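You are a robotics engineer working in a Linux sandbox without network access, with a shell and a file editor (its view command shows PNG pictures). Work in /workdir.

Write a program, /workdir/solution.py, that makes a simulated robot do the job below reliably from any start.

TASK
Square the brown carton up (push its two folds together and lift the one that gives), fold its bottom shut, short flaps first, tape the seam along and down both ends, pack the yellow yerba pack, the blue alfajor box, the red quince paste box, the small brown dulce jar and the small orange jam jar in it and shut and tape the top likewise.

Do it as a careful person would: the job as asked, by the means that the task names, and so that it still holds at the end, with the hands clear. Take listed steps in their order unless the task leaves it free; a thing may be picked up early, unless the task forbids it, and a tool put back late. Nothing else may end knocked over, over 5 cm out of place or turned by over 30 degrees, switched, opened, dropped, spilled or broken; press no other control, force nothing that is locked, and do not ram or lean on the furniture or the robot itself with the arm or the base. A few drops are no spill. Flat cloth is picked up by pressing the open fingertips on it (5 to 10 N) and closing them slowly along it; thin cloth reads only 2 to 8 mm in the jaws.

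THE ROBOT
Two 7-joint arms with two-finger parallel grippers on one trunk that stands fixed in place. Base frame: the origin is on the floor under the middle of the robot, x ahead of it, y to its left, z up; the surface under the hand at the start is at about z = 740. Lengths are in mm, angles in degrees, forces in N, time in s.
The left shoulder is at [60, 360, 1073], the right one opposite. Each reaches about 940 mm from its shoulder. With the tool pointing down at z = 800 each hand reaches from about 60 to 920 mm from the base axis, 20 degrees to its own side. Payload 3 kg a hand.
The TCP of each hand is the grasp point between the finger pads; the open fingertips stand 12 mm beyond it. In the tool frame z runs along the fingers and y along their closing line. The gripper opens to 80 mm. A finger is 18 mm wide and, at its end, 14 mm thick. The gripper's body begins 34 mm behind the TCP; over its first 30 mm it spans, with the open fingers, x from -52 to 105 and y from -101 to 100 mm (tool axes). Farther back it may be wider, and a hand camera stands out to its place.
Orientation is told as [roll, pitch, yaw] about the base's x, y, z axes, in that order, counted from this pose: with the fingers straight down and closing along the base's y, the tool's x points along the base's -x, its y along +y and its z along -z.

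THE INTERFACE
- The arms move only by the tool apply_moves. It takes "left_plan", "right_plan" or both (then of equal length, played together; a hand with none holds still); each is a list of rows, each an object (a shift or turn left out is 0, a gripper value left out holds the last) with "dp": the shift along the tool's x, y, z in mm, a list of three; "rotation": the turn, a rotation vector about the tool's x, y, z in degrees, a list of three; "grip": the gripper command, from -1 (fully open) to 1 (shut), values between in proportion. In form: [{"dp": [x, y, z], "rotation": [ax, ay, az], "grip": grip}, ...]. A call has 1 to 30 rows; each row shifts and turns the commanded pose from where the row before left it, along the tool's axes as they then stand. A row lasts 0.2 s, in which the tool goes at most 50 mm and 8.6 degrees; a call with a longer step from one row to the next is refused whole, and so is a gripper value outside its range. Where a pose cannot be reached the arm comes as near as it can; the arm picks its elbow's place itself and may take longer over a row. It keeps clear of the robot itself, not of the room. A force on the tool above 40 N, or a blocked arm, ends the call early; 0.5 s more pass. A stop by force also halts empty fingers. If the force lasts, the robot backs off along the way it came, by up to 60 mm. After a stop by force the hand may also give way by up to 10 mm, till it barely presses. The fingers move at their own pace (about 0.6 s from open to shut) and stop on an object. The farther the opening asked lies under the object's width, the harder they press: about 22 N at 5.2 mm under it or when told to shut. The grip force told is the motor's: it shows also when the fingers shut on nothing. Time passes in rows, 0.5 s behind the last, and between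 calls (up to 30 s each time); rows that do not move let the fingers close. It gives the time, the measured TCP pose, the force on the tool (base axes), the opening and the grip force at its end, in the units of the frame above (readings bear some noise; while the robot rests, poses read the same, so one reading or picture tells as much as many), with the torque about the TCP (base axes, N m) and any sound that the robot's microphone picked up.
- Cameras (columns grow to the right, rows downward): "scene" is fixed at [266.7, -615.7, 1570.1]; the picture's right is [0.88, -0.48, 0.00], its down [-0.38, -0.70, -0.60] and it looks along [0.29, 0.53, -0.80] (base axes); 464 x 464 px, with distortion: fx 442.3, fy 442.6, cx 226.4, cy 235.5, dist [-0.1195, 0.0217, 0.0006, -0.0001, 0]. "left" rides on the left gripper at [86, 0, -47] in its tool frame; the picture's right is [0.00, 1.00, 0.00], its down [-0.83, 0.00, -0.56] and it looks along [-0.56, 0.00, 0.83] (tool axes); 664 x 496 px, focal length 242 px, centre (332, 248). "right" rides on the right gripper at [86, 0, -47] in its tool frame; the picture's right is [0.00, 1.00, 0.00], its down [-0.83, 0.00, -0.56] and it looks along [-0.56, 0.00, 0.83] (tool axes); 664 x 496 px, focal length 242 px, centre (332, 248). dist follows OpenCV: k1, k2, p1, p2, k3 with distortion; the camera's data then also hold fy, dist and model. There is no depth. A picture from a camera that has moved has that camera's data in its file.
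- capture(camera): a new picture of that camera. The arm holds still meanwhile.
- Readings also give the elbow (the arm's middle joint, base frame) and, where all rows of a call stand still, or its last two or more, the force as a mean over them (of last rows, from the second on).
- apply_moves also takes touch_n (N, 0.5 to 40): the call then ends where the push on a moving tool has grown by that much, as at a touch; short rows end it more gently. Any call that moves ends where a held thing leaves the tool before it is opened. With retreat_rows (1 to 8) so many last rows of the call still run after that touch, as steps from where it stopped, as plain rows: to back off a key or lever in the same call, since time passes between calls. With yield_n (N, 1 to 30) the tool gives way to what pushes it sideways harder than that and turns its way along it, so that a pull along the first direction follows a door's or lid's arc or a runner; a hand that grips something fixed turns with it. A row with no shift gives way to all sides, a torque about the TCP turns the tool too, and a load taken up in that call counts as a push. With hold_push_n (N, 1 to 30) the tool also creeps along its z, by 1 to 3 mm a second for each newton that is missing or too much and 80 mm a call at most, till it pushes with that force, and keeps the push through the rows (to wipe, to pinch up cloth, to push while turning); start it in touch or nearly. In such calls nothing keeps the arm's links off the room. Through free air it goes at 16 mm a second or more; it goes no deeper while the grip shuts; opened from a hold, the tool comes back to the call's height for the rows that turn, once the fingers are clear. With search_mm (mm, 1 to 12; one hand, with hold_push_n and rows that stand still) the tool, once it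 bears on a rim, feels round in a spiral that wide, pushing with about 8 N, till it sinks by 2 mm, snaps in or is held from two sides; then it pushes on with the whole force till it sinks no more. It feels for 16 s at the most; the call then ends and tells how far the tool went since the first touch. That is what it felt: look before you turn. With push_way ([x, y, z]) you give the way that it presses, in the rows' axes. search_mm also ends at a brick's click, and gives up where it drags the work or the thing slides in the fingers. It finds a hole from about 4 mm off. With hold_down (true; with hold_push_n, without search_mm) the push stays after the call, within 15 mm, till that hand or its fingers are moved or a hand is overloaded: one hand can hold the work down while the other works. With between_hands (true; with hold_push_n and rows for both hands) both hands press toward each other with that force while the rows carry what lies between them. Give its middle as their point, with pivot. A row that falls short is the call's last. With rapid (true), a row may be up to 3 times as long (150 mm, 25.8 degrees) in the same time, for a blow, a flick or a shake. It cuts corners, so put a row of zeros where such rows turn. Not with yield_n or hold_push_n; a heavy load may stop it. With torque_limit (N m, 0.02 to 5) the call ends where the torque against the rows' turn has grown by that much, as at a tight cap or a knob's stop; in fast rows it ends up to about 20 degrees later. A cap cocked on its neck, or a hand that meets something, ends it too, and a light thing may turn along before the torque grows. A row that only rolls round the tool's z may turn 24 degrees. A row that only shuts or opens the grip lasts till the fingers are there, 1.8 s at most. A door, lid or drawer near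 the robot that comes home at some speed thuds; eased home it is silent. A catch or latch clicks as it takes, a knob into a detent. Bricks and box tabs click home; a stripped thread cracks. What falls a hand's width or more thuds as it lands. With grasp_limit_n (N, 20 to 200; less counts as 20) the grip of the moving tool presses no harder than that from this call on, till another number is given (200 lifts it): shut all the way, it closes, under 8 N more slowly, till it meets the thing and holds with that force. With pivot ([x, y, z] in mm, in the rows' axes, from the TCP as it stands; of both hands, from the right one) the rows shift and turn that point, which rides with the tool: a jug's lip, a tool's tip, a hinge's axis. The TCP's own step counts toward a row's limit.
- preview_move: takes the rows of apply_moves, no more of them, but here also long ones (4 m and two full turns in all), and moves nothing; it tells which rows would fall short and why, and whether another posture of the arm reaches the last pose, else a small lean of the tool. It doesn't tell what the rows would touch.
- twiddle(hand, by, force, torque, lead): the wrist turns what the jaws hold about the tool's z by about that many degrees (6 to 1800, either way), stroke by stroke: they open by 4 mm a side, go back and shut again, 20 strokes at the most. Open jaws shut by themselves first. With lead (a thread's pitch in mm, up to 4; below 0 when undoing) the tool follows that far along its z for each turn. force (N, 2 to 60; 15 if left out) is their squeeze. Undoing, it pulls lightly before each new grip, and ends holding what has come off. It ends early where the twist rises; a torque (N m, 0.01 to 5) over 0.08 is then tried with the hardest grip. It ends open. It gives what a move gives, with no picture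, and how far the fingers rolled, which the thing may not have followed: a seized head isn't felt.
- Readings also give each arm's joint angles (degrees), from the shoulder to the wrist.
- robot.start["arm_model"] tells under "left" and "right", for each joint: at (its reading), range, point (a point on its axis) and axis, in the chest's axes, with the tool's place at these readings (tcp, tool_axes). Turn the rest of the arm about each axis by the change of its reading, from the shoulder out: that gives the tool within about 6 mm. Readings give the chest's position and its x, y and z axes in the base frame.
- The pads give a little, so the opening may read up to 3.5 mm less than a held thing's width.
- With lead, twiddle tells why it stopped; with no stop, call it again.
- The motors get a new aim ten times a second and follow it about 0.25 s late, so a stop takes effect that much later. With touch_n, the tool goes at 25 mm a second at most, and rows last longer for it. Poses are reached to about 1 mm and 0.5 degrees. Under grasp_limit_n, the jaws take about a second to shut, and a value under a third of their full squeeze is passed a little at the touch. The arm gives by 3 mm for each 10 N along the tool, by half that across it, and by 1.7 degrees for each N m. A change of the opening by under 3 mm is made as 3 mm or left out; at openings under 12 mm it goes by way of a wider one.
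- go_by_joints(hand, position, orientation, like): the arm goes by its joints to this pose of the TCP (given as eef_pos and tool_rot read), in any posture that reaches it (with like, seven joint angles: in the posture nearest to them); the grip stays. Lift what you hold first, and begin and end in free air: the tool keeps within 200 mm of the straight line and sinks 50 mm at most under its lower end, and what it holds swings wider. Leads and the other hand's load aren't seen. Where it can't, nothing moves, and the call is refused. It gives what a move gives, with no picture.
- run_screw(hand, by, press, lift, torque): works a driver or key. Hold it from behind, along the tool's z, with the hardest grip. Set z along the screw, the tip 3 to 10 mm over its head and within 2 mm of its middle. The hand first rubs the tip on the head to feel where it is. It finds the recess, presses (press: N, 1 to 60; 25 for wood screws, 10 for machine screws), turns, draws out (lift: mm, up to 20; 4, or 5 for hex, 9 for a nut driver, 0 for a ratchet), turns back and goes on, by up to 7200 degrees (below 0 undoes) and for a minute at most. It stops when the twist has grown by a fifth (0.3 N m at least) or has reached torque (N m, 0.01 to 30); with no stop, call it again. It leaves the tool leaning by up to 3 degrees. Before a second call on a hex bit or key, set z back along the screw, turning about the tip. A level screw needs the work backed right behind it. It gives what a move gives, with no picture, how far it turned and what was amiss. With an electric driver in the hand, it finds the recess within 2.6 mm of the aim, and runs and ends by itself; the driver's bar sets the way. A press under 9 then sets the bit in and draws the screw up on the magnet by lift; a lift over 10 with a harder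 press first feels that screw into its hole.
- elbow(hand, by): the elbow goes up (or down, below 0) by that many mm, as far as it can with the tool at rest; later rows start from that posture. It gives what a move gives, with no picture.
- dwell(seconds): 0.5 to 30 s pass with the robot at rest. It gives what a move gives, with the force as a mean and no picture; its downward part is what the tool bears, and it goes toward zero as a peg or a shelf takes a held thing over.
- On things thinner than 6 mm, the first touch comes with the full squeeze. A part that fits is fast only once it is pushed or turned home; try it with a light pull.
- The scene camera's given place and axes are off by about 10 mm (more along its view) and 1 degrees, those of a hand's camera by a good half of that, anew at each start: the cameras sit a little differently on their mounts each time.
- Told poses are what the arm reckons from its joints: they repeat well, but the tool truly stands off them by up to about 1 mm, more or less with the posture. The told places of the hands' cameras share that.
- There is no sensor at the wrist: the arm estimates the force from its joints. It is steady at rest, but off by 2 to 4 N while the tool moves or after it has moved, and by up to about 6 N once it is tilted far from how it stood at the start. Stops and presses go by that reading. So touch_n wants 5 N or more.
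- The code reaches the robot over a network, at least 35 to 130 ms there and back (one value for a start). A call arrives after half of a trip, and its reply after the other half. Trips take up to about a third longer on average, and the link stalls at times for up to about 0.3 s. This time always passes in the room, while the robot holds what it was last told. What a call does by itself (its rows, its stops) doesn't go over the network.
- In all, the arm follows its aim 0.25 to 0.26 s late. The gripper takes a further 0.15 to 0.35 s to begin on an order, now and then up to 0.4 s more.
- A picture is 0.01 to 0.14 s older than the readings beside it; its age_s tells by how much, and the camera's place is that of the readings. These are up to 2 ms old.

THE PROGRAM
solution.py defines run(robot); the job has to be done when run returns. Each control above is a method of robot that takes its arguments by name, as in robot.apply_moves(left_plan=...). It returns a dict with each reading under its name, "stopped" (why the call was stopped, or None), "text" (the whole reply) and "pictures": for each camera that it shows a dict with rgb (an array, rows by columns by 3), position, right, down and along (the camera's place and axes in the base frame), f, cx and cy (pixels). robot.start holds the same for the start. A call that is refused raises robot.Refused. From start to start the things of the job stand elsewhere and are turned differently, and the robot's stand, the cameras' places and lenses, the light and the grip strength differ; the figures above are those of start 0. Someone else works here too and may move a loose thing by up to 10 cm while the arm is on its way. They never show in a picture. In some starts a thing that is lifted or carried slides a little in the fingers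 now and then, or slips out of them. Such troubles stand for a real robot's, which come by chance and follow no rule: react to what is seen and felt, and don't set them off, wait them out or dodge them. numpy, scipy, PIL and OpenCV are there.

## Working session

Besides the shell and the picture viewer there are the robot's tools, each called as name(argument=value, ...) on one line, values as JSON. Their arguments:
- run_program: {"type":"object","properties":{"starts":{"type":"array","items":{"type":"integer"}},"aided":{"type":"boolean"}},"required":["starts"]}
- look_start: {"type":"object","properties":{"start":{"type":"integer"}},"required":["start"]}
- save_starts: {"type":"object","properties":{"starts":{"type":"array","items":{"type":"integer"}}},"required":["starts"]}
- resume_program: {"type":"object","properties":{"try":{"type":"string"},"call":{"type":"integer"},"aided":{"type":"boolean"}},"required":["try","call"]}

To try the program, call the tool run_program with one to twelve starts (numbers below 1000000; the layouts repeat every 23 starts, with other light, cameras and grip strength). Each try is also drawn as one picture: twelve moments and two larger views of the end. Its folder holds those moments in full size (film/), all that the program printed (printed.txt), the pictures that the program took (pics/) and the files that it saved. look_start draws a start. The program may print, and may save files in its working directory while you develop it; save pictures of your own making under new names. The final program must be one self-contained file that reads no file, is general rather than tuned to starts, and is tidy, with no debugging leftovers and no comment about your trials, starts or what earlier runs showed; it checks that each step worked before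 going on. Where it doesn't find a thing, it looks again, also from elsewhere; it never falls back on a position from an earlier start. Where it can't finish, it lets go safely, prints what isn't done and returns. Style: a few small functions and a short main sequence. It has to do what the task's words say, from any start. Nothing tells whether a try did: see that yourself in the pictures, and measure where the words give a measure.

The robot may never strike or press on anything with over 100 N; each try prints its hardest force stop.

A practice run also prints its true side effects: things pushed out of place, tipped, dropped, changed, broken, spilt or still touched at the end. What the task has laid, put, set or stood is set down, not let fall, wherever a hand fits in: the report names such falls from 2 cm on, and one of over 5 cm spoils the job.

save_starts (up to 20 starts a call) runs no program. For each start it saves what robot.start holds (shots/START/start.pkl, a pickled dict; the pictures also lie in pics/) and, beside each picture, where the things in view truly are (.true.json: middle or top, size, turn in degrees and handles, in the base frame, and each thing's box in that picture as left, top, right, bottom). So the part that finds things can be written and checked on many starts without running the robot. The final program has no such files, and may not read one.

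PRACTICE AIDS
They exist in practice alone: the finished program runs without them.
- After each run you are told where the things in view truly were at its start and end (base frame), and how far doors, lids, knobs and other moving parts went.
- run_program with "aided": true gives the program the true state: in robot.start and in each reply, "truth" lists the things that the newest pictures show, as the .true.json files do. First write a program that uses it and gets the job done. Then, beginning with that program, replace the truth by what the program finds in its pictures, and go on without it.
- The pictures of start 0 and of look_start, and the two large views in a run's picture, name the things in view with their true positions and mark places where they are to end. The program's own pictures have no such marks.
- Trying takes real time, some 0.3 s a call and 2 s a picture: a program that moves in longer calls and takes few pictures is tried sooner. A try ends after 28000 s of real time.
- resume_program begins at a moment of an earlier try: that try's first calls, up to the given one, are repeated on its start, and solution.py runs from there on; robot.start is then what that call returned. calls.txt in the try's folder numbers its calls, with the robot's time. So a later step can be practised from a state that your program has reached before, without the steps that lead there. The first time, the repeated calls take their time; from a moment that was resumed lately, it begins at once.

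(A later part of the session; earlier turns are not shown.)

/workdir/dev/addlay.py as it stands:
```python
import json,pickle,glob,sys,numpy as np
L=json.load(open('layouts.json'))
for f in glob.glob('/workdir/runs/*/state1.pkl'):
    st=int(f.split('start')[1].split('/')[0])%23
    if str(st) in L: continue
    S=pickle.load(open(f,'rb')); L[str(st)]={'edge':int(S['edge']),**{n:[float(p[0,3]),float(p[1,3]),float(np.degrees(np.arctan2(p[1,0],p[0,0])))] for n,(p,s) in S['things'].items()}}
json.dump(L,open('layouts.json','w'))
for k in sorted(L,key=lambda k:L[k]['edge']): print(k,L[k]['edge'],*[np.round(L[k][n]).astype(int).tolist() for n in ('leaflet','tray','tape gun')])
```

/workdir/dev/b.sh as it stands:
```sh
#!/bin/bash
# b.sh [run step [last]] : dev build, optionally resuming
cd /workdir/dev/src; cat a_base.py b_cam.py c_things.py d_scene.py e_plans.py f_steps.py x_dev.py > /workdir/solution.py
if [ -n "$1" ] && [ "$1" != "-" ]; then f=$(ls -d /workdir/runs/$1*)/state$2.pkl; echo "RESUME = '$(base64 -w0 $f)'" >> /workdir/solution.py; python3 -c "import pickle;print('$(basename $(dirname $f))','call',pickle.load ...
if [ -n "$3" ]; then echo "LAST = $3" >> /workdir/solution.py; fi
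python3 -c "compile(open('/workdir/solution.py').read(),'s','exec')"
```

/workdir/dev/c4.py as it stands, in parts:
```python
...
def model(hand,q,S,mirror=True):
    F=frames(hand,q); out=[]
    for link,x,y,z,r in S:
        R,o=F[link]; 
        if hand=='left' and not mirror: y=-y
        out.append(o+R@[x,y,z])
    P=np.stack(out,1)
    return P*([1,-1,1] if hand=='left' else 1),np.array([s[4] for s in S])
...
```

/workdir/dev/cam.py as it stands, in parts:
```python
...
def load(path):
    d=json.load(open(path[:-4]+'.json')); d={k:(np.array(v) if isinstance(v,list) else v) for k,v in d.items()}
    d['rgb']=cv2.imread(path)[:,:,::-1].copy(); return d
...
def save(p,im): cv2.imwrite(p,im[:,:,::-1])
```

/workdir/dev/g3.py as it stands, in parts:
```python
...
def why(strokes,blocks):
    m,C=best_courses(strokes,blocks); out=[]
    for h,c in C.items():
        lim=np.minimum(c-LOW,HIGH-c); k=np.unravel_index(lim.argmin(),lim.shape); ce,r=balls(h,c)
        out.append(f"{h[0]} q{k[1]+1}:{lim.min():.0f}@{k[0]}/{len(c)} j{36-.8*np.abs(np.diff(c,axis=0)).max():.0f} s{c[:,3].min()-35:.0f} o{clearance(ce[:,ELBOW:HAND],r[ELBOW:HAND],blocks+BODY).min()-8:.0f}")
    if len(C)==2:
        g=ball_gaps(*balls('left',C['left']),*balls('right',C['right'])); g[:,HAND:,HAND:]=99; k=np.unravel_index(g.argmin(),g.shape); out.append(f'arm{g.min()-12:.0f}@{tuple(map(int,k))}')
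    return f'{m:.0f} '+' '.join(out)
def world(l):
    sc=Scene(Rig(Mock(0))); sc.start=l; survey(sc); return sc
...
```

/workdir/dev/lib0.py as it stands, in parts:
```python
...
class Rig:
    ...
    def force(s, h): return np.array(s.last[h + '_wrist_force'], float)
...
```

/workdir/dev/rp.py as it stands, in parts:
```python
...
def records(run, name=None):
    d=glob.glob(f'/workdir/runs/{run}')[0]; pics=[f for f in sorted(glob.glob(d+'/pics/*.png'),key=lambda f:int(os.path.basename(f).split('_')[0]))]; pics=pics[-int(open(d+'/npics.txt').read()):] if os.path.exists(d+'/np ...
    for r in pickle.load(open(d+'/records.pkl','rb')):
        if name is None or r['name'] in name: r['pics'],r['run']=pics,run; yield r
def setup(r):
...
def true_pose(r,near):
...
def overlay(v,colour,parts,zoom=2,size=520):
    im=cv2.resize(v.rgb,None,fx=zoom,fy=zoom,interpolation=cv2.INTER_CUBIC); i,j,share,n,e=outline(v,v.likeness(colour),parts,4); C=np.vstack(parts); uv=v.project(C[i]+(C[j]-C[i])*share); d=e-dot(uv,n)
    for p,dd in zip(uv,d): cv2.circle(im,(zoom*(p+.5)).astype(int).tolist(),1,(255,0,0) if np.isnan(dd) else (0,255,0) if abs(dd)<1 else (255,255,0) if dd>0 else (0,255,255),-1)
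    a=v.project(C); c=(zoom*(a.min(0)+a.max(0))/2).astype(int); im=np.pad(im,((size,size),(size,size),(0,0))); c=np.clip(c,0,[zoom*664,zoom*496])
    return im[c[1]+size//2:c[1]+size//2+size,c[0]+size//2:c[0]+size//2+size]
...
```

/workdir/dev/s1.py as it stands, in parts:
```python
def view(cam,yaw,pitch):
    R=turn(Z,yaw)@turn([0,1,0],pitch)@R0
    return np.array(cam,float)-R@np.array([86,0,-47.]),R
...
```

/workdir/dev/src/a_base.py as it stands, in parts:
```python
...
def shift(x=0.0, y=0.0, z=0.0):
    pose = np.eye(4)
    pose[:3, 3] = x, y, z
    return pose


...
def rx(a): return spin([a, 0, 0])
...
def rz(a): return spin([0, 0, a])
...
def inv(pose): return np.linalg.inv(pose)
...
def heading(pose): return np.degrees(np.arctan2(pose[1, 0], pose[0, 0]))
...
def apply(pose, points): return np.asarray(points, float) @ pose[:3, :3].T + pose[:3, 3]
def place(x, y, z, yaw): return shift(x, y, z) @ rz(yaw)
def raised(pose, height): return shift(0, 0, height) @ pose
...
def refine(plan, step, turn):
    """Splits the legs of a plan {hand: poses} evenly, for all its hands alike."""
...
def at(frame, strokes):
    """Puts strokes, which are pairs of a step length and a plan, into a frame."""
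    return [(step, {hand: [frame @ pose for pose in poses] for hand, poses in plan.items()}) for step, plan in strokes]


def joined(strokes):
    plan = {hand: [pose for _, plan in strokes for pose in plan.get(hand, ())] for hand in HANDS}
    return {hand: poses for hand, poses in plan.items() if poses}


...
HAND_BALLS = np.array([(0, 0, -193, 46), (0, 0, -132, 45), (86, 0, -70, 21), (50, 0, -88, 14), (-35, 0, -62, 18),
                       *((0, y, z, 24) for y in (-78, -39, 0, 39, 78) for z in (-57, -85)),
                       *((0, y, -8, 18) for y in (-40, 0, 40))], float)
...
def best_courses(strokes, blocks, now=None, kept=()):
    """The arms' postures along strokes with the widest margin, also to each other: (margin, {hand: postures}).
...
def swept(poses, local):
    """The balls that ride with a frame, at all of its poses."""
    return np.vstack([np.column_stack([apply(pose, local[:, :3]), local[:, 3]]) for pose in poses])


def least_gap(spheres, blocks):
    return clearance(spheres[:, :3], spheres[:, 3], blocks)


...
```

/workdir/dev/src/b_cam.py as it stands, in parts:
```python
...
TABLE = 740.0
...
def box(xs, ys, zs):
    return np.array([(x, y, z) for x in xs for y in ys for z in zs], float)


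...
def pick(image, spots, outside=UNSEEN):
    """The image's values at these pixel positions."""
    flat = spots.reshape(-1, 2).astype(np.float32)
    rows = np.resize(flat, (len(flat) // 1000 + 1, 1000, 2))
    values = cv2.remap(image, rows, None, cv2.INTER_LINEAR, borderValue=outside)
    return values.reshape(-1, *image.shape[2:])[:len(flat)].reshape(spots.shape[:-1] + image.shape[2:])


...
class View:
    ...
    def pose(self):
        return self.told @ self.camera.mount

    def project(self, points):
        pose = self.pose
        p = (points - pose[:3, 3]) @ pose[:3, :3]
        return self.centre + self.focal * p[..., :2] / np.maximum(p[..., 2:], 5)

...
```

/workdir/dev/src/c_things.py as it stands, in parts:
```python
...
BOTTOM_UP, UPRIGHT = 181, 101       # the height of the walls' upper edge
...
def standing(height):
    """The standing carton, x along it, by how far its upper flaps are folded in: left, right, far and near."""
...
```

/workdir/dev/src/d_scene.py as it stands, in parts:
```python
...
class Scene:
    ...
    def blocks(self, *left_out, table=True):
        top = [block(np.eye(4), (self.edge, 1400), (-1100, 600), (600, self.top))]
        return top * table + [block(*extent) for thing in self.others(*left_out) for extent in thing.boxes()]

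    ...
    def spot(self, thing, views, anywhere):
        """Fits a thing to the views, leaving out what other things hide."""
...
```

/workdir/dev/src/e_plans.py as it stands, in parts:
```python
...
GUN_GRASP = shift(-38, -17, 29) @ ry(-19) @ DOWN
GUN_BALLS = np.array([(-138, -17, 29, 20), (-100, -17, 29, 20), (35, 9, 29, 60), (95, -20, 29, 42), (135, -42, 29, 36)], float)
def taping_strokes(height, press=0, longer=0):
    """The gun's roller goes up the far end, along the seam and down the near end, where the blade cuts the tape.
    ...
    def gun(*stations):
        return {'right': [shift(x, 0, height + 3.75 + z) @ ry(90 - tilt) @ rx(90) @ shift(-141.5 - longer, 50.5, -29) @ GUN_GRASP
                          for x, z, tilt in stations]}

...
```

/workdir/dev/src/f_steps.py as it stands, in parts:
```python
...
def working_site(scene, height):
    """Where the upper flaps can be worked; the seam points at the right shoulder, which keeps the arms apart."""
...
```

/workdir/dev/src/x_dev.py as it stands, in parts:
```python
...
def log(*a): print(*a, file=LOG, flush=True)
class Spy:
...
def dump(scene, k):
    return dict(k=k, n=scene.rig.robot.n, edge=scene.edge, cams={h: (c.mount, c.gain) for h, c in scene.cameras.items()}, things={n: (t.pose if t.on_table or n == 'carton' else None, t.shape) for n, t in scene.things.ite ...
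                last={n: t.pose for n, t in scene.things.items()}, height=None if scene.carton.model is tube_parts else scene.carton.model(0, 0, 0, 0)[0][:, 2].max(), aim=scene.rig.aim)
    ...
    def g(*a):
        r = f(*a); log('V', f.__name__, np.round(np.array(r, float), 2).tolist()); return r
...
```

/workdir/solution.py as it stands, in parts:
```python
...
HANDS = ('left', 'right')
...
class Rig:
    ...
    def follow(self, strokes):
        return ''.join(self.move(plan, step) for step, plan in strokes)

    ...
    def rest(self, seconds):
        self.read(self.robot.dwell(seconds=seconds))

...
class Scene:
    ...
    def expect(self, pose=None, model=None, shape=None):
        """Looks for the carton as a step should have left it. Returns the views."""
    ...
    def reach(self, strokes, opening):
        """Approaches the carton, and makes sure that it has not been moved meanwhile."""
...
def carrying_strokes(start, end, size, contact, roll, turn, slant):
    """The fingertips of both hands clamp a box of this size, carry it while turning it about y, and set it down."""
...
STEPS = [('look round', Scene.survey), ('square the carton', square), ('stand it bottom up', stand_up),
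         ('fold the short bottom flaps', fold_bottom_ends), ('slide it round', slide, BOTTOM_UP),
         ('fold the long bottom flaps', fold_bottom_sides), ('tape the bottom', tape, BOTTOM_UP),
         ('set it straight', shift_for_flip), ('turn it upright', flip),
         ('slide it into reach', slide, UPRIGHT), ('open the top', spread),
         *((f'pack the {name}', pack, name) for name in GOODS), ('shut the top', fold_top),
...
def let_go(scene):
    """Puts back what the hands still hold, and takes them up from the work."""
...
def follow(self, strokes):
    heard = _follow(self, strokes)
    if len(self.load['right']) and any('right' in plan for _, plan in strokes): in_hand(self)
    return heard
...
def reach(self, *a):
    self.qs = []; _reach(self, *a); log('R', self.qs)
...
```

```bash
cd /workdir/dev; python3 addlay.py | tail -23 | grep -E '^(21|22) '; sed -n '715,735p' ../runs/076_start17/calls.txt | cut -c1-200; python3 - <<'E'
import pickle,numpy as np
R=pickle.load(open('/workdir/runs/076_start14/records.pkl','rb')); last=None
for r in R:
    t=r['truth'].get('carton leaflet')
    if t and (t['centre'],t['yaw'])!=last: print(r['n'],r['seen']['carton leaflet'],t['centre'],t['yaw']); last=(t['centre'],t['yaw'])
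E
grep -a -n -E "^STEP 1[5-7]" ../runs/076_start14/log.txt; awk '/^STEP 16 /,/^(DONE 16 |FAILED)/' ../runs/076_start14/log.txt | sed 's/\[[-0-9,]\{16,\}\]//g' | cut -c1-70 | paste - - - | head -20; grep -E "^(56[0-9]|57[0-9]|58[0-9]) " ../runs/076_start14/calls.txt | cut -d' ' -f1,2 | tr '\n' ';'
```

```text
22 398 [828, -339, 9] [760, 77, -100] [632, -665, 16]
21 498 [963, -198, -10] [829, 281, 8] [713, -453, -21]
715 1075.4 s go_by_joints
716 1076.9 s go_by_joints
717 1078.4 s go_by_joints
718 1080.2 s dwell
719 1080.9 s apply_moves
720 1081.9 s apply_moves
721 1083.7 s apply_moves
722 1086.0 s apply_moves
723 1087.5 s go_by_joints
724 1088.5 s apply_moves
725 1090.1 s go_by_joints
726 1091.6 s go_by_joints
727 1093.1 s go_by_joints
728 1094.7 s go_by_joints
729 1096.2 s go_by_joints
730 1097.8 s go_by_joints
731 1099.2 s go_by_joints
732 1100.7 s go_by_joints
733 1102.1 s go_by_joints
734 1104.3 s go_by_joints
735 1105.1 s apply_moves
51 41 [874.0, -201.0, 873.0] -90.0
612 612 [925.0, -153.0, 873.0] -74.0
505:STEP 15 pack the jam jar 492
541:STEP 16 shut the top 526
582:STEP 17 tape the top 568
STEP 16 shut the top 526	  527 apply   lr [0,0,-1] [0,0,0] 80.0 80.0 	  528 go_by left [-1,0,-2] [0,0,0] 80.0 80.0 
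  529 go_by left [0,1,-1] [0,0,0] 80.0 80.0 	  530 go_by left [0,0,0] [-1,0,1] 80.0 80.0 	  531 go_by right [0,0,0] [0,0,0] 80.0 80.0 
  532 apply   lr [0,0,0] [0,1,0] 80.0 80.0 	F 534 carton [ 577. -213.   29.] [-30. -30.  -1.  -3.] [0.73] err [-0.	  535 apply   lr [0,0,0] [0,1,0] 80.0 80.0 
  536 go_by left [0,0,-2] [0,0,1] 80.0 80.0 	  537 go_by left [0,0,-1] [0,0,0] 80.0 80.0 	  538 go_by right [0,0,-1] [1,-2,0] 80.0 80.0 
  539 go_by right [0,0,-1] [2,0,1] 80.0 80.0 	  540 go_by right [-1,0,-1] [0,-1,0] 80.0 80.0 	  541 apply   lr [-1,0,-1] [0,-1,0] 80.0 80.0 
R [0.59]	  544 apply   lr [-1,1,-1] [1,-1,1] 80.0 80.0 	  545 apply   lr [1,2,1] [3,1,6] 80.0 80.0 
  546 apply   lr [2,1,0] [3,0,6] 80.0 80.0 	  547 apply  r [1,1,2] [1,-1,1] 80.0 80.0 	  548 apply  r [1,1,2] [1,-1,1] 80.0 49.9 
  549 go_by right [1,0,2] [-1,1,0] 80.0 49.9 	  550 go_by right [0,0,2] [1,-1,0] 80.0 49.9 	  551 go_by right [0,1,2] [3,0,2] 80.0 49.9 
  552 apply  r [0,1,2] [2,0,2] 80.0 49.9 	  553 apply  r [0,1,2] [2,1,3] 80.0 49.9 	  554 apply  r [0,1,2] [6,-4,4] 80.0 49.9 
  555 apply  l [1,0,-2] [4,-3,4] 80.0 49.9 	  556 apply  r [0,0,-2] [5,-2,8] 80.0 49.9 	  557 apply  l [1,0,-2] [5,-2,7] 49.9 49.9 
  558 apply  l [-4,4,1] [6,-2,6] 49.9 49.9 	  559 apply  l [-3,4,3] [6,-1,6] 49.9 49.9 	  560 apply   lr [-1,0,-2] [2,-1,1] 49.9 49.9 
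  561 apply   lr [-1,0,-2] [2,-2,1] 80.0 80.0 	  562 go_by left [-1,0,-1] [2,-2,1] 80.0 80.0 	  563 go_by left [-1,-1,-2] [2,-2,1] 80.0 80.0 
  564 go_by right [-1,0,-2] [1,0,0] 80.0 80.0 	  565 go_by right [-2,1,-2] [3,0,1] 80.0 80.0 	  566 apply   lr [-2,1,-2] [3,0,1] 80.0 80.0 
F 568 carton [ 575. -212.   29.] [42. 50. 82. 66.] [0.8] err [0.5 1.9]	DONE 16 fmax 10	
560 839.7;561 840.9;562 842.3;563 843.7;564 845.1;565 846.5;566 847.3;567 847.3;568 847.4;569 849.0;570 850.3;571 851.6;572 852.3;573 852.4;574 855.2;575 857.1;576 859.0;577 859.8;578 861.5;579 863.0;580 864.6;581 866.2;582 867.7;583 869.2;584 870.7;585 872.1;586 873.6;587 875.2;588 875.9;589 876.9;
```

```bash
cd /workdir/runs/076_start14; ls film; python3 - <<'E'
from PIL import Image
import glob
fs=sorted(glob.glob('film/*.png'))[8:11]
ims=[Image.open(f).convert('RGB') for f in fs]; w,h=ims[0].size
M=Image.new('RGB',(w*3,h)); [M.paste(i,(k*w,0)) for k,i in enumerate(ims)]; M.save('/workdir/dev/a.png'); print(M.size)
E
```

```text
00_0s.png
01_33s.png
02_95s.png
03_147s.png
04_203s.png
05_284s.png
06_439s.png
07_603s.png
08_743s.png
09_869s.png
10_1070s.png
11_1150s.png
(1920, 400)
```

View /workdir/dev/a.png

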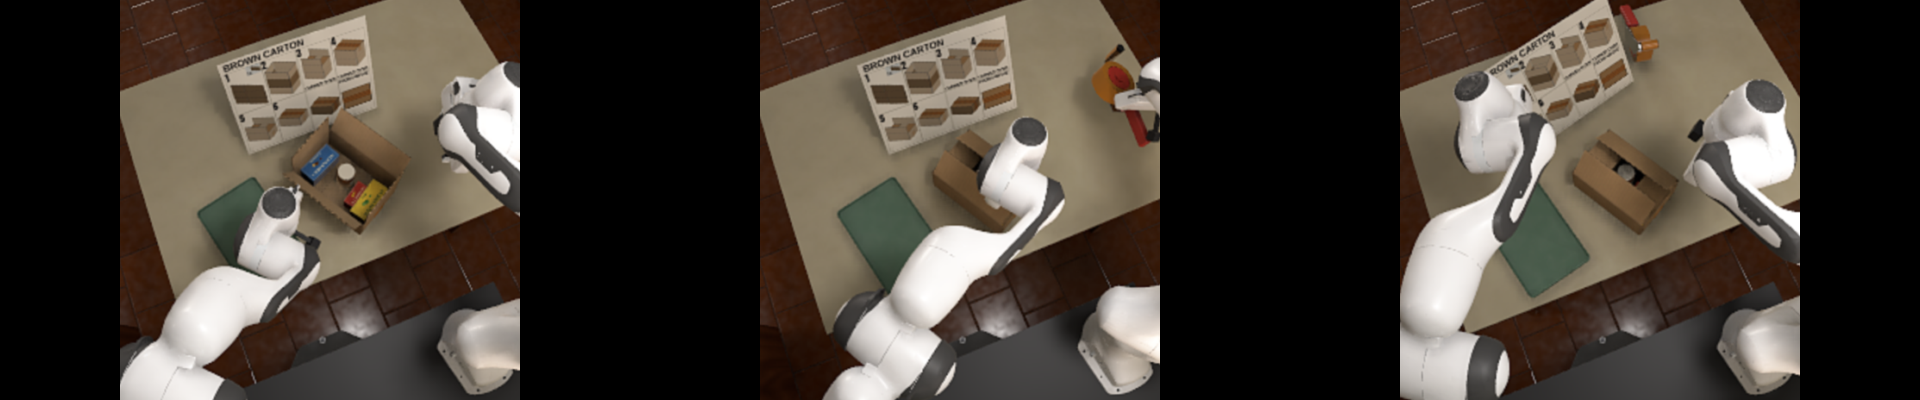

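```bash
cd /workdir/dev; export OMP_NUM_THREADS=1; cat > sites.py <<'E'
from g3 import *
import sys
out={}
for l in sys.argv[1:]:
    sc=world(int(l)); sc.carton.pose=place(560,-200,TABLE,85); r={}
    for h in (BOTTOM_UP,UPRIGHT):
        sc.carton.model=standing(h); sc.carton.shape=(0,0,0,0)
        s=working_site(sc,h); r[h]=[s[0,3],s[1,3],heading(s)]; sc.carton.pose=s
    json.dump(r,open(f'site{l}.json','w'))
E
mkdir -p sites; cd sites; (seq 0 22 | PYTHONPATH=.. timeout 570 xargs -P2 -n1 python3 ../sites.py >/dev/null 2>&1); ls | wc -l
```

```text
0
```

```bash
cd /workdir/dev/sites; export OMP_NUM_THREADS=1; PYTHONPATH=.. python3 ../sites.py 0 2>&1 | tail -5
```

```text
                                                                          ~~~~^^^^^^^^^^^^^^^^^^^^^^^^^^^^^^^^^^^^^^^^^^^^
  File "a_base", line 3, in <module>
    for f in ('a_base','b_cam','c_things','d_scene','e_plans','f_steps'): exec(compile(open(SRC+f+'.py').read(),f,'exec'))
    ^^^^^^^^^^
ModuleNotFoundError: No module named 'cv2'
```

```bash
cd /workdir/dev; export OMP_NUM_THREADS=1; sed -i "s#f'site{l}.json'#f'sites/{l}.json'#" sites.py; (seq 0 22 | timeout 575 xargs -P2 -n1 python3 sites.py >/dev/null 2>&1); ls sites | wc -l
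```

```text
23
```

```bash
cd /workdir/dev; export OMP_NUM_THREADS=1; cat >> g3.py <<'E'
def staged(l,h):
    sc=world(l); s=json.load(open(f'/workdir/dev/sites/{l}.json'))[str(h)]; sc.carton.pose=place(*s[:2],TABLE,s[2]); sc.carton.model=standing(h); sc.carton.shape=(45,45,88,88); return sc
E
cat > g7.py <<'E'
from g3 import *
for l in range(23):
  row=[]
  for h in (BOTTOM_UP,UPRIGHT):
    sc=staged(l,h); gun=sc.gun; T=at(sc.carton.pose,taping_strokes(h)); Bk=sc.blocks(sc.carton,gun); g=gun.pose@GUN_GRASP
    R=joined(T)['right']; up=raised(g,250)
    a=[raised(g,60),g,up,raised(R[0],70),R[0]]
    full=[(40,{'right':a})]+T
    m0=best_courses(T,Bk)[0]; w=why(full,Bk)
    path=refine({'right':a[2:]},30,6)['right']; gap=least_gap(np.vstack([swept([p@inv(GUN_GRASP) for p in path],GUN_BALLS),swept(path,HAND_BALLS)]),sc.blocks(gun))
    row.append(f"{m0:.0f}>{w.split(' l ')[0]} r{w.split(' r ')[1][:22]} g{gap:.0f}".ljust(42))
  print(f'{l:2}',*row)
E
python3 g7.py
```

```text
 0 19>11 rq6:14@2/70 j24 s11 o11 g-1          18>14 rq6:14@2/71 j24 s24 o53 g-0         
 1 7>-123 rq4:10@16/71 j14 s-19 o g-0         10>10 rq4:11@59/71 j20 s10 o8 g-0         
 2 18>9 rq4:18@61/72 j22 s9 o13 g-0           17>17 rq4:17@59/71 j22 s21 o1 g-0         
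 3 14>14 rq4:19@61/72 j21 s15 o1 g-0          18>18 rq4:18@59/71 j22 s25 o1 g-0         
 4 7>-245 rq4:-124@59/71 j20 s-15 g-0         10>0 rq4:5@59/71 j23 s0 o61  g-0          
 5 17>2 rq4:18@60/71 j21 s2 o13 g-0           17>17 rq4:17@59/71 j24 s17 o1 g-0         
 6 18>3 rq4:19@60/71 j21 s3 o13 g-1           18>18 rq4:18@59/71 j21 s18 o1 g-0         
 7 17>0 rq4:18@62/73 j21 s0 o12 g-0           17>17 rq4:17@60/72 j22 s17 o1 g-1         
 8 19>5 rq4:19@61/72 j21 s5 o13 g-2           18>18 rq4:18@59/71 j22 s19 o1 g-0         
 9 20>7 rq4:16@5/71 j14 s43 o10 g-4           22>11 rq4:15@5/72 j20 s41 o32 g-0         
10 20>18 rq4:21@62/73 j23 s18 o1 g-0          20>20 rq4:20@60/72 j21 s27 o1 g-0         
11 17>1 rq4:18@62/73 j23 s1 o12 g-0           17>17 rq4:17@60/72 j25 s17 o1 g-0         
12 19>5 rq4:19@61/72 j22 s5 o13 g-1           18>18 rq4:18@59/71 j24 s19 o1 g-0         
13 17>2 rq4:18@60/71 j22 s2 o12 g-0           17>17 rq4:17@59/71 j24 s18 o1 g-1         
14 18>9 rq4:18@61/72 j21 s9 o13 g-1           17>17 rq4:17@60/72 j21 s21 o9 g-1         
15 19>6 rq4:19@61/72 j22 s6 o13 g-0           18>18 rq4:18@59/71 j25 s19 o1 g-0         
16 10>10 rq1:14@67/71 j20 s15 o1 g-0          12>12 rq4:26@58/70 j25 s21 o1 g-1         
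17 18>-8 rq4:8@5/71 j25 s36 o5 a g-4          22>-15 rq1:6@18/72 j17 s43 o4  g-0        
18 15>15 rq4:19@61/72 j22 s16 o1 g-0          18>18 rq4:18@60/72 j23 s26 o1 g-0         
19 21>8 rq4:21@60/71 j22 s8 o13 g-0           20>21 rq4:21@59/71 j24 s21 o1 g-0         
20 18>2 rq4:19@60/71 j21 s2 o13 g-1           18>18 rq4:18@59/71 j21 s18 o1 g-0         
21 6>-119 rq4:9@58/70 j20 s-8 o81 g-0         11>8 rq4:11@58/70 j23 s8 o88 g-0          
22 21>9 rq4:21@62/73 j23 s9 o13 g-0           20>20 rq4:20@60/72 j23 s21 o1 g-0         
```

```bash
cd /workdir/dev; export OMP_NUM_THREADS=1; cat > g7.py <<'E'
from g3 import *
import sys
via=eval(sys.argv[1])
for l in (0,1,2,4,5,7,8,9,13,16,17,18,21):
  row=[]
  for h in (BOTTOM_UP,UPRIGHT):
    sc=staged(l,h); gun=sc.gun; T=at(sc.carton.pose,taping_strokes(h)); Bk=sc.blocks(sc.carton,gun); g=gun.pose@GUN_GRASP
    R=joined(T)['right']; up=raised(g,130); C=sc.carton.pose
    v=C@shift(*via)@inv(C)@R[0]
    a=[raised(g,60),g,up,v]; b=[R[-1],raised(g,R[-1][2,3]-g[2,3]),g]
    full=[(40,{'right':a})]+T
    m0=best_courses(T,Bk)[0]; w=why(full,Bk); m2=best_courses(full+[(40,{'right':b})],Bk)[0]
    def gap(a):
        path=refine({'right':a},30,6)['right']; return least_gap(np.vstack([swept([p@inv(GUN_GRASP) for p in path],GUN_BALLS),swept(path,HAND_BALLS)]),sc.blocks(gun))
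    row.append(f"{m0:.0f}>{w.split(' l ')[0]}>{m2:.0f} r{w.split(' r ')[1][:19]} g{gap(a[2:]):.0f},{gap(b[:2]):.0f}".ljust(42))
  print(f'{l:2}',*row)
E
python3 g7.py "(-90,-150,30)"
```

```text
 0 19>12>12 rq4:12@55/67 j18 s15 g34,14       18>13>13 rq4:13@56/68 j20 s25 g34,14      
 1 7>8>8 rq4:10@57/69 j20 s8  g34,-15         10>10>10 rq4:10@57/69 j23 s15 g34,-15     
 2 18>13>13 rq4:18@57/68 j21 s13 g34,6        17>17>17 rq4:17@56/68 j18 s21 g34,6       
 4 7>-13>-13 rq4:2@57/69 j23 s1 o g34,-18     10>10>10 rq4:10@57/69 j23 s13 g34,-18     
 5 17>11>10 rq4:18@58/69 j22 s11 g34,-17      17>17>17 rq4:17@57/69 j23 s19 g34,-17     
 7 17>6>6 rq4:17@59/70 j24 s6  g34,-10        17>17>17 rq4:17@58/70 j24 s17 g34,-10     
 8 19>10>10 rq4:19@58/69 j21 s10 g34,1        18>18>18 rq4:18@56/68 j20 s20 g34,1       
 9 20>14>14 rq4:16@5/68 j14 s33  g34,14       22>13>13 rq4:16@5/69 j13 s35  g34,14      
13 17>11>11 rq4:18@57/68 j22 s11 g34,-3       17>17>17 rq4:17@56/68 j21 s19 g34,-3      
16 10>10>10 rq4:20@58/69 j23 s11 g34,-12      12>7>7 rq4:26@56/68 j24 s7  g34,-7        
17 18>7>5 rq4:8@5/68 j22 s28 o g34,14         22>7>5 rq4:8@5/68 j22 s36 o g34,14        
18 15>15>15 rq4:19@57/68 j21 s16 g34,5        18>18>18 rq4:18@56/68 j18 s23 g34,5       
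21 6>6>6 rq4:10@56/68 j22 s6  g34,-23         11>11>11 rq4:11@56/68 j24 s15 g34,-23     
```

```bash
cd /workdir/runs; for d in 076_*; do echo -n "$d $(tail -1 $d/calls.txt | cut -d' ' -f1) $(grep -a '^  [0-9]' $d/log.txt | tail -1 | awk '{print $1}'); "; done; echo; python3 - <<'E'
import re
L=[l.split() for l in open('/workdir/runs/076_start17/log.txt') if l.startswith('  ') and l.split()[0].isdigit()]
C=[l.split() for l in open('/workdir/runs/076_start17/calls.txt') if l[0].isdigit()]
C=[c for c in C if 'capture' not in c[3]]
off=0
for l,c in zip(L,C):
    if int(l[0])-int(c[0])!=off: off=int(l[0])-int(c[0]); print(l[:4],c,off)
E
grep -a -A6 -E '^  (19[0-9]|20[0-9]) ' 076_start17/log.txt | head -0; awk '/^STEP 17 /,/^(DONE 17 |FAILED)/' 076_start17/log.txt | grep -a -A5 -m1 RETRY | cut -c1-100; grep -a -m2 -A3 "^  72[6-7] " 076_start17/log.txt | cut -c1-100
```

```text
076_start10 450 447; 076_start14 849 846; 076_start15 674 672; 076_start16 310 307; 076_start17 978 989; 076_start18 281 278; 076_start19 626 624; 076_start20 661 659; 076_start21 407 404; 076_start22 493 490; 076_start3 420 417; 076_start9 663 661; 
['303', 'go_by', 'right', '[0,1,0]'] ['302', '455.1', 's', 'go_by_joints'] 1
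['305', 'go_by', 'right', '[-1,1,0]'] ['303', '456.8', 's', 'go_by_joints'] 2
['723', 'dwell', '[0,0,-1]', '[-1,-1,-3]'] ['718', '1080.2', 's', 'dwell'] 5
['732', 'apply', '[-56,-33,94,115,37,67,72]', 'l'] ['724', '1088.5', 's', 'apply_moves'] 8
['821', 'apply', '[27,-23,2,138,1,55,-2]', 'l'] ['810', '1187.6', 's', 'apply_moves'] 11
['907', 'apply', '[28,-23,2,138,1,55,-1]', 'l'] ['893', '1282.0', 's', 'apply_moves'] 14
RETRY 722 the right arm finds no free way
  723 dwell  [0,0,-1] [-1,-1,-3] 79.9 22.0 
  724 apply [-64,-39,106,119,46,58,67] l [0,0,-1] [-1,-1,-3] 79.9 22.0 
  725 apply [-63,-37,104,119,43,59,68] l [0,1,-1] [-1,-1,-3] 79.9 22.0 
  726 apply [-56,-33,94,115,37,67,72] l [0,-1,0] [-1,-1,-3] 79.9 22.0 
  727 apply [10,-51,-47,154,-46,75,15] r [1,0,0] [0,-1,-2] 79.9 22.0 
  726 apply [-56,-33,94,115,37,67,72] l [0,-1,0] [-1,-1,-3] 79.9 22.0 
  727 apply [10,-51,-47,154,-46,75,15] r [1,0,0] [0,-1,-2] 79.9 22.0 
  728 go_by right [1,1,-1] [-2,1,-4] 79.9 22.0 
  732 apply [-56,-33,94,115,37,67,72] l [1,1,-1] [-2,1,-4] 79.9 22.0 
  733 go_by left [0,0,-1] [-1,1,-4] 79.9 22.0 
```

```bash
cd /workdir/dev; ./b.sh 076_start21 7; cat >> /workdir/solution.py <<'E'
def trial(scene):
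    c = scene.carton; d = 40
    for slant, contact, opening in ((55, 66, 70), (45, 66, 70), (35, 66, 70), (25, 60, 70), (14, 50, 70), (55, 40, 70), (55, 66, 30)):
        p0 = c.pose; end = p0 @ shift(d)
        st = carrying_strokes(p0, end, (247, 167, 184), contact, -180, 0, slant)
        try:
            scene.reach(st, opening); scene.rig.follow(st[:4]); scene.rig.rest(1); f = np.round([scene.rig.force[h] for h in HANDS]).tolist()
            scene.rig.robot.capture(camera='scene'); z = scene.rig.robot.T['brown carton']['centre'][2]
            scene.rig.follow(st[4:]); scene.expect(end)
            moved = (inv(p0) @ c.pose)[0, 3]; print(slant, contact, opening, 'asked', d, 'moved', round(moved), 'z', z, f)
            if abs(moved) > 20: d = -d
        except Trouble as e:
            print(slant, e); let_go(scene)
STEPS[7:] = [('trial', trial)]
E
```

```text
076_start21 call 270
```

resume_program(try="076_start21", call=270, aided=true)

```text
start 21: the program ran to its end; ended at 692 s after 207 calls; force stops 0; side effects: none; picture: runs/077_start21/film.png
truly, at the start (base frame, mm): brown carton middle [669.0, -41.0, 742.0], turned -96.0 degrees; yellow yerba pack middle [826.0, 294.0, 775.0], turned 8.0 degrees; brown carton inside top [625.0, -37.0, 823.0], turned -96.0 degrees; blue alfajor box middle [813.0, 385.0, 771.0], turned 8.0 degrees; red quince paste box middle [846.0, 160.0, 767.0], turned 8.0 degrees; small brown dulce jar middle [786.0, 212.0, 779.0], turned 8.0 degrees; small orange jam jar middle [888.0, 227.0, 779.0], turned 8.0 degrees; brown carton back bottom flap middle [563.0, -191.0, 751.0], turned to 0.0 degrees (shut 90.0, open 0.0); brown carton front bottom flap middle [578.0, -32.0, 742.0], turned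 to 0.0 degrees (shut 90.0, open 0.0); brown carton back wall middle [654.0, -200.0, 751.0], turned to 178.0 degrees (shut 90.0, open 0.0); brown carton left bottom flap middle [586.0, 7.0, 748.0], turned to 0.0 degrees (shut 90.0, open 0.0); brown carton left wall middle [673.0, -1.0, 748.0], turned to 2.0 degrees (shut 90.0, open 0.0); brown carton back top flap middle [745.0, -209.0, 751.0], turned to 0.0 degrees (shut 90.0, open 0.0); brown carton front top flap middle [760.0, -50.0, 742.0], turned to 0.0 degrees (shut 90.0, open 0.0); brown carton left top flap middle [760.0, -9.0, 748.0], turned to 0.0 degrees (shut 90.0, open 0.0); green parts tray middle [828.0, 281.0, 746.0], turned 8.0 degrees
truly, at the end (base frame, mm): brown carton middle [613.0, -79.0, 871.0], turned -162.0 degrees; yellow yerba pack middle [826.0, 294.0, 775.0], turned 8.0 degrees; brown carton inside top [639.0, -156.0, 916.0], turned -162.0 degrees; blue alfajor box middle [813.0, 385.0, 771.0], turned 8.0 degrees; red quince paste box middle [846.0, 160.0, 767.0], turned 8.0 degrees; small brown dulce jar middle [786.0, 212.0, 779.0], turned 8.0 degrees; small orange jam jar middle [888.0, 227.0, 779.0], turned 8.0 degrees; brown carton front bottom flap middle [626.0, -117.0, 922.0], turned to 90.2 degrees (shut 90.0, open 0.0); brown carton left bottom flap middle [715.0, -131.0, 918.0], turned to 89.9 degrees (shut 90.0, open 0.0); brown carton right bottom flap middle [561.0, -182.0, 918.0], turned to 89.9 degrees (shut 90.0, open 0.0); brown carton left wall middle [754.0, -119.0, 871.0], turned to 89.4 degrees (shut 90.0, open 0.0); brown carton back bottom flap middle [650.0, -196.0, 922.0], turned to 90.1 degrees (shut 90.0, open 0.0); brown carton right wall middle [522.0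, -195.0, 871.0], turned to 89.4 degrees (shut 90.0, open 0.0); brown carton back wall middle [663.0, -235.0, 871.0], turned to 90.6 degrees (shut 90.0, open 0.0); brown carton front top flap middle [613.0, -79.0, 780.0], turned to 0.8 degrees (shut 90.0, open 0.0); brown carton left top flap middle [754.0, -119.0, 784.0], turned to 0.0 degrees (shut 90.0, open 0.0)
truly, parts that move: brown carton back bottom flap turns from 90 (shut) to 0 (open) degrees: 0 at the start, 0 to 90.2 on the way, 90.1 at the end; brown carton front bottom flap turns from 90 (shut) to 0 (open) degrees: 0 at the start, -0.3 to 90.3 on the way, 90.2 at the end; brown carton back wall turns from 90 (shut) to 0 (open) degrees: 178 at the start, 45.7 to 178 on the way, 90.6 at the end; brown carton left bottom flap turns from 90 (shut) to 0 (open) degrees: 0 at the start, 0 to 161.9 on the way, 89.9 at the end; brown carton left wall turns from 90 (shut) to 0 (open) degrees: 2 at the start, 2 to 134.3 on the way, 89.4 at the end; brown carton back top flap turns from 90 (shut) to 0 (open) degrees: 0 at the start, -0.5 to 1 on the way, 0.7 at the end; brown carton front top flap turns from 90 (shut) to 0 (open) degrees: 0 at the start, 0 to 2.2 on the way, 0.8 at the end; brown carton left top flap turns from 90 (shut) to 0 (open) degrees: 0 at the start, 0 to 0 on the way, 0 at the end
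55 66 70 asked 40 moved 1 z 871.0 [[-1.0, 8.0, -3.0], [3.0, -8.0, -1.0]]
45 66 70 asked 40 moved 1 z 871.0 [[-2.0, 8.0, -3.0], [3.0, -6.0, -2.0]]
35 66 70 asked 40 moved 0 z 871.0 [[-1.0, 10.0, -2.0], [2.0, -5.0, -3.0]]
25 60 70 asked 40 moved 0 z 871.0 [[-1.0, 9.0, -4.0], [4.0, -6.0, -2.0]]
14 50 70 asked 40 moved 40 z 886.0 [[-1.0, 10.0, -5.0], [4.0, -6.0, -2.0]]
55 40 70 asked -40 moved -1 z 871.0 [[-3.0, 8.0, -2.0], [3.0, -8.0, -1.0]]
55 66 30 asked -40 moved 0 z 871.0 [[-2.0, 7.0, -2.0], [3.0, -8.0, -1.0]]
all done 477 291
```

```bash
cd /workdir/runs/076_start18; cat ../../dev/rp.py | head -40; ls pics | tail -8; python3 - <<'E'
import pickle
R=pickle.load(open('records.pkl','rb'))
for r in R:
    if 140<r['n']<215: print(r['n'],r['name'],r['anywhere'],[v[:2] for v in r['views']],r['things']['carton'][1])
E
```

```text
import sys,json,glob,time,pickle,numpy as np,cv2,os
SRC='/workdir/dev/src/'
for f in ('a_base','b_cam','c_things','d_scene','e_plans','f_steps'): exec(compile(open(SRC+f+'.py').read(),f,'exec'))
np.set_printoptions(suppress=True,precision=1,linewidth=200)
from cam import load
TRUE = {'carton': 'brown carton', 'leaflet': 'carton leaflet', 'tape gun': 'red tape gun', 'tray': 'green parts tray', 'yerba pack': 'yellow yerba pack', 'alfajor box': 'blue alfajor box',
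        'quince box': 'red quince paste box', 'dulce jar': 'small brown dulce jar', 'jam jar': 'small orange jam jar'}
def records(run, name=None):
    d=glob.glob(f'/workdir/runs/{run}')[0]; pics=[f for f in sorted(glob.glob(d+'/pics/*.png'),key=lambda f:int(os.path.basename(f).split('_')[0]))]; pics=pics[-int(open(d+'/npics.txt').read()):] if os.path.exists(d+'/npics.txt') else pics[3:]
    for r in pickle.load(open(d+'/records.pkl','rb')):
        if name is None or r['name'] in name: r['pics'],r['run']=pics,run; yield r
def setup(r):
    sc=Scene(None); sc.edge=r['edge']
    for h,c in sc.cameras.items(): c.mount,c.gain=r['cams'][h]
    for n,t in sc.things.items(): t.pose,t.shape=r['things'][n]; t.on_table=t.pose is not None; t.pose=r.get('last',{}).get(n,t.pose)
    if r['height']: sc.carton.model=standing(int(r['height']))
    V=[]
    for k,h,m in r['views']:
        f=r['pics'][k-1]; assert h in f,(f,h); v=View(sc.cameras[h],load(f)); v.robot=v.hidden=cv2.imdecode(np.frombuffer(m,np.uint8),0); v.file=f; V.append(v)
    return sc,V
def true_pose(r,near):
    T,n=r['truth'],r['n']; fresh=lambda k:k in T and n-r['seen'][k]<=2
    if r['name']=='carton' and r['height']:
        W={k:np.array(T[x]['centre'][:2]) for k,x in (('f','brown carton'),('b','brown carton back wall'),('l','brown carton left wall'),('r','brown carton right wall')) if fresh(x)}
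        L={k:apply(inv(near),[*p,0])[:2] for k,p in W.items()}; N={k:np.sign(p)*([0,81.75] if k in 'fb' else [121.75,0]) for k,p in L.items()}
        if len(W)<3: return None
        x=least_squares(lambda x:np.concatenate([apply(place(x[0],x[1],0,x[2]),[*N[k],0])[:2]-L[k] for k in W]),[0,0,0.]).x
        return near@place(x[0],x[1],0,x[2])
    t=T.get(TRUE[r['name']])
    if t is None: return None
    yaw=heading(near) if 'jar' in r['name'] else heading(near)+wrap(t['yaw']+90*(r['name']=='carton')-heading(near),180)
    return place(*t['centre'][:2],TABLE,yaw)
def error(r,pose):
    P=true_pose(r,pose)
    return None if P is None else np.array([*(inv(pose)@P)[:2,3],heading(inv(pose)@P)])
def overlay(v,colour,parts,zoom=2,size=520):
    im=cv2.resize(v.rgb,None,fx=zoom,fy=zoom,interpolation=cv2.INTER_CUBIC); i,j,share,n,e=outline(v,v.likeness(colour),parts,4); C=np.vstack(parts); uv=v.project(C[i]+(C[j]-C[i])*share); d=e-dot(uv,n)
    for p,dd in zip(uv,d): cv2.circle(im,(zoom*(p+.5)).astype(int).tolist(),1,(255,0,0) if np.isnan(dd) else (0,255,0) if abs(dd)<1 else (255,255,0) if dd>0 else (0,255,255),-1)
    a=v.project(C); c=(zoom*(a.min(0)+a.max(0))/2).astype(int); im=np.pad(im,((size,size),(size,size),(0,0))); c=np.clip(c,0,[zoom*664,zoom*496])
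    return im[c[1]+size//2:c[1]+size//2+size,c[0]+size//2:c[0]+size//2+size]
308_right.json
308_right.png
317_left.json
317_left.png
318_right.json
318_right.png
319_scene.json
319_scene.png
150 carton False [(27, 'left'), (28, 'right')] [ 1.11795285 -0.84284763  1.28004759  0.67694453]
163 carton False [(29, 'left'), (30, 'right')] (0, 0, 86, 86)
176 carton False [(31, 'left'), (32, 'right')] [ 7.40799869e-02 -4.94780808e-01  1.16072789e+01  1.02699540e+02]
186 carton False [(33, 'left'), (34, 'right')] [  0.16899219  -0.4383911   10.93871803 103.99988294]
199 carton False [(35, 'left'), (36, 'right')] (0, 0, 86, 86)
212 carton False [(37, 'left'), (38, 'right')] [-0.11577026 -0.38703447 14.00574908 89.18757087]
```

```bash
cd /workdir/dev; cat > v1.py <<'E'
from rp import *
r=[r for r in records('076_start18',['carton']) if r['n']==163][0]; sc,V=setup(r); c=sc.carton
pose,shape,q=sc.spot(c,V,False); print(shape,q)
ims=[overlay(v,'card',[apply(pose,p) for p in c.model(*shape)],2,440) for v in V]+[overlay(v,'card',[apply(pose,p) for p in c.model(0,0,90,90)],2,440) for v in V[1:]]
cv2.imwrite('a.png',np.hstack(ims)[...,::-1])
E
python3 v1.py
```

```text
[  0.1  -0.5  11.6 102.7] 0.78125
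```

View /workdir/dev/a.png

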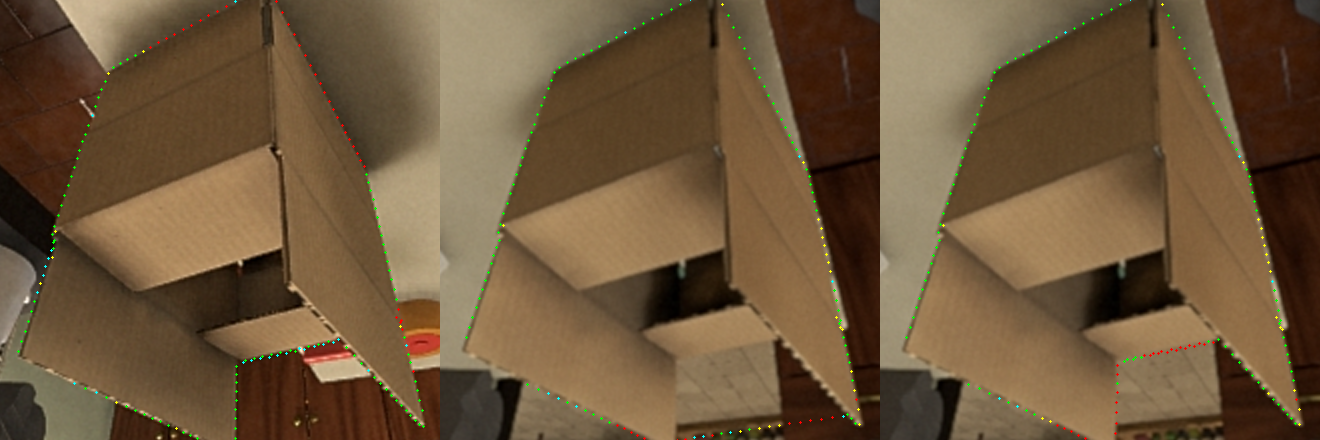

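```bash
cd /workdir/dev; cat > v2.py <<'E'
from rp import *
def edges(views, pose):
    out=[]
    for yaw in (-90, 90):
        hinges = [pose @ rz(yaw) @ shift(0, 122, BOTTOM_UP - 3) @ rx(angle) for angle in range(70, 111, 2)]
        points = np.array([apply(hinge, box(range(-40, 41, 10), [0], (75, 87))) for hinge in hinges])
        light = np.log([pick(view.smooth, view.project(points)).sum(-1) + 0.03 for view in views])
        c=np.median(light[..., ::2] - light[..., 1::2], -1).min(0); out.append(c.max())
    return out
res={0:[],1:[]}
for d in sorted(glob.glob('/workdir/runs/07[246]_*')):
    try:
      for r in records(os.path.basename(d),['carton']):
        if r['height']!=181 or r['anywhere'] or len(r['views'])!=2: continue
        T=r['truth']; g=lambda n:T['brown carton %s bottom flap'%n]['now']
        if g('front')>20: continue
        sc,V=setup(r); P=true_pose(r,sc.carton.pose)
        if P is None: continue
        cam=[apply(inv(P),v.pose[:3,3]) for v in V]
        if min(c[2] for c in cam)<380 or abs(heading(P))<65: continue
        res[int(g('left')>60)]+=[(round(float(e),2),d[-11:],r['n']) for e in edges(V,P)]
    except Exception as e: print(d,repr(e)[:60])
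print('standing',len(res[0]),sorted(res[0])[::-1][:6]); print('folded',len(res[1]),sorted(res[1])[:6])
E
python3 v2.py
```

```text
standing 6 [(0.04, '072_start17', 184), (0.03, '076_start17', 187), (0.02, '076_start17', 187), (0.02, '074_start17', 184), (0.01, '074_start17', 184), (0.01, '072_start17', 184)]
folded 4 [(0.84, '074_start17', 212), (0.87, '076_start17', 211), (1.37, '076_start17', 211), (1.67, '074_start17', 212)]
```

```bash
cd /workdir/dev; sed -i 's/if min(c\[2\] for c in cam)<380 or abs(heading(P))<65: continue/if min(norm(c[:2]) for c in cam)<140 or max(norm(c[:2]) for c in cam)>300 or abs(heading(P))<60 or abs(cam[0][2]-cam[1][2])>3 or cam[0][2]<340: continue/' v2.py; python3 v2.py
```

```text
standing 16 [(0.43, '076_start16', 149), (0.31, '076_start18', 150), (0.31, '072_start12', 168), (0.12, '072_start17', 196), (0.11, '076_start17', 197), (0.11, '074_start18', 169)]
folded 6 [(1.39, '076_start18', 186), (1.4, '076_start18', 258), (1.52, '076_start18', 222), (1.56, '076_start18', 222), (1.6, '076_start18', 258), (1.94, '076_start18', 186)]
```

```bash
cd /workdir/dev; sed -i 's/<140 or max(norm(c\[:2\]) for c in cam)>300/<270/' v2.py; python3 v2.py
```

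```text
standing 18 [(0.05, '076_start18', 140), (0.02, '/074_start1', 203), (0.01, '076_start20', 139), (0.01, '076_start18', 140), (0.01, '076_start16', 139), (0.01, '074_start20', 156)]
folded 24 [(0.5, '072_start16', 185), (0.68, '076_start10', 205), (0.75, '076_start16', 163), (0.87, '/074_start1', 230), (0.89, '074_start16', 185), (0.91, '076_start18', 248)]
```

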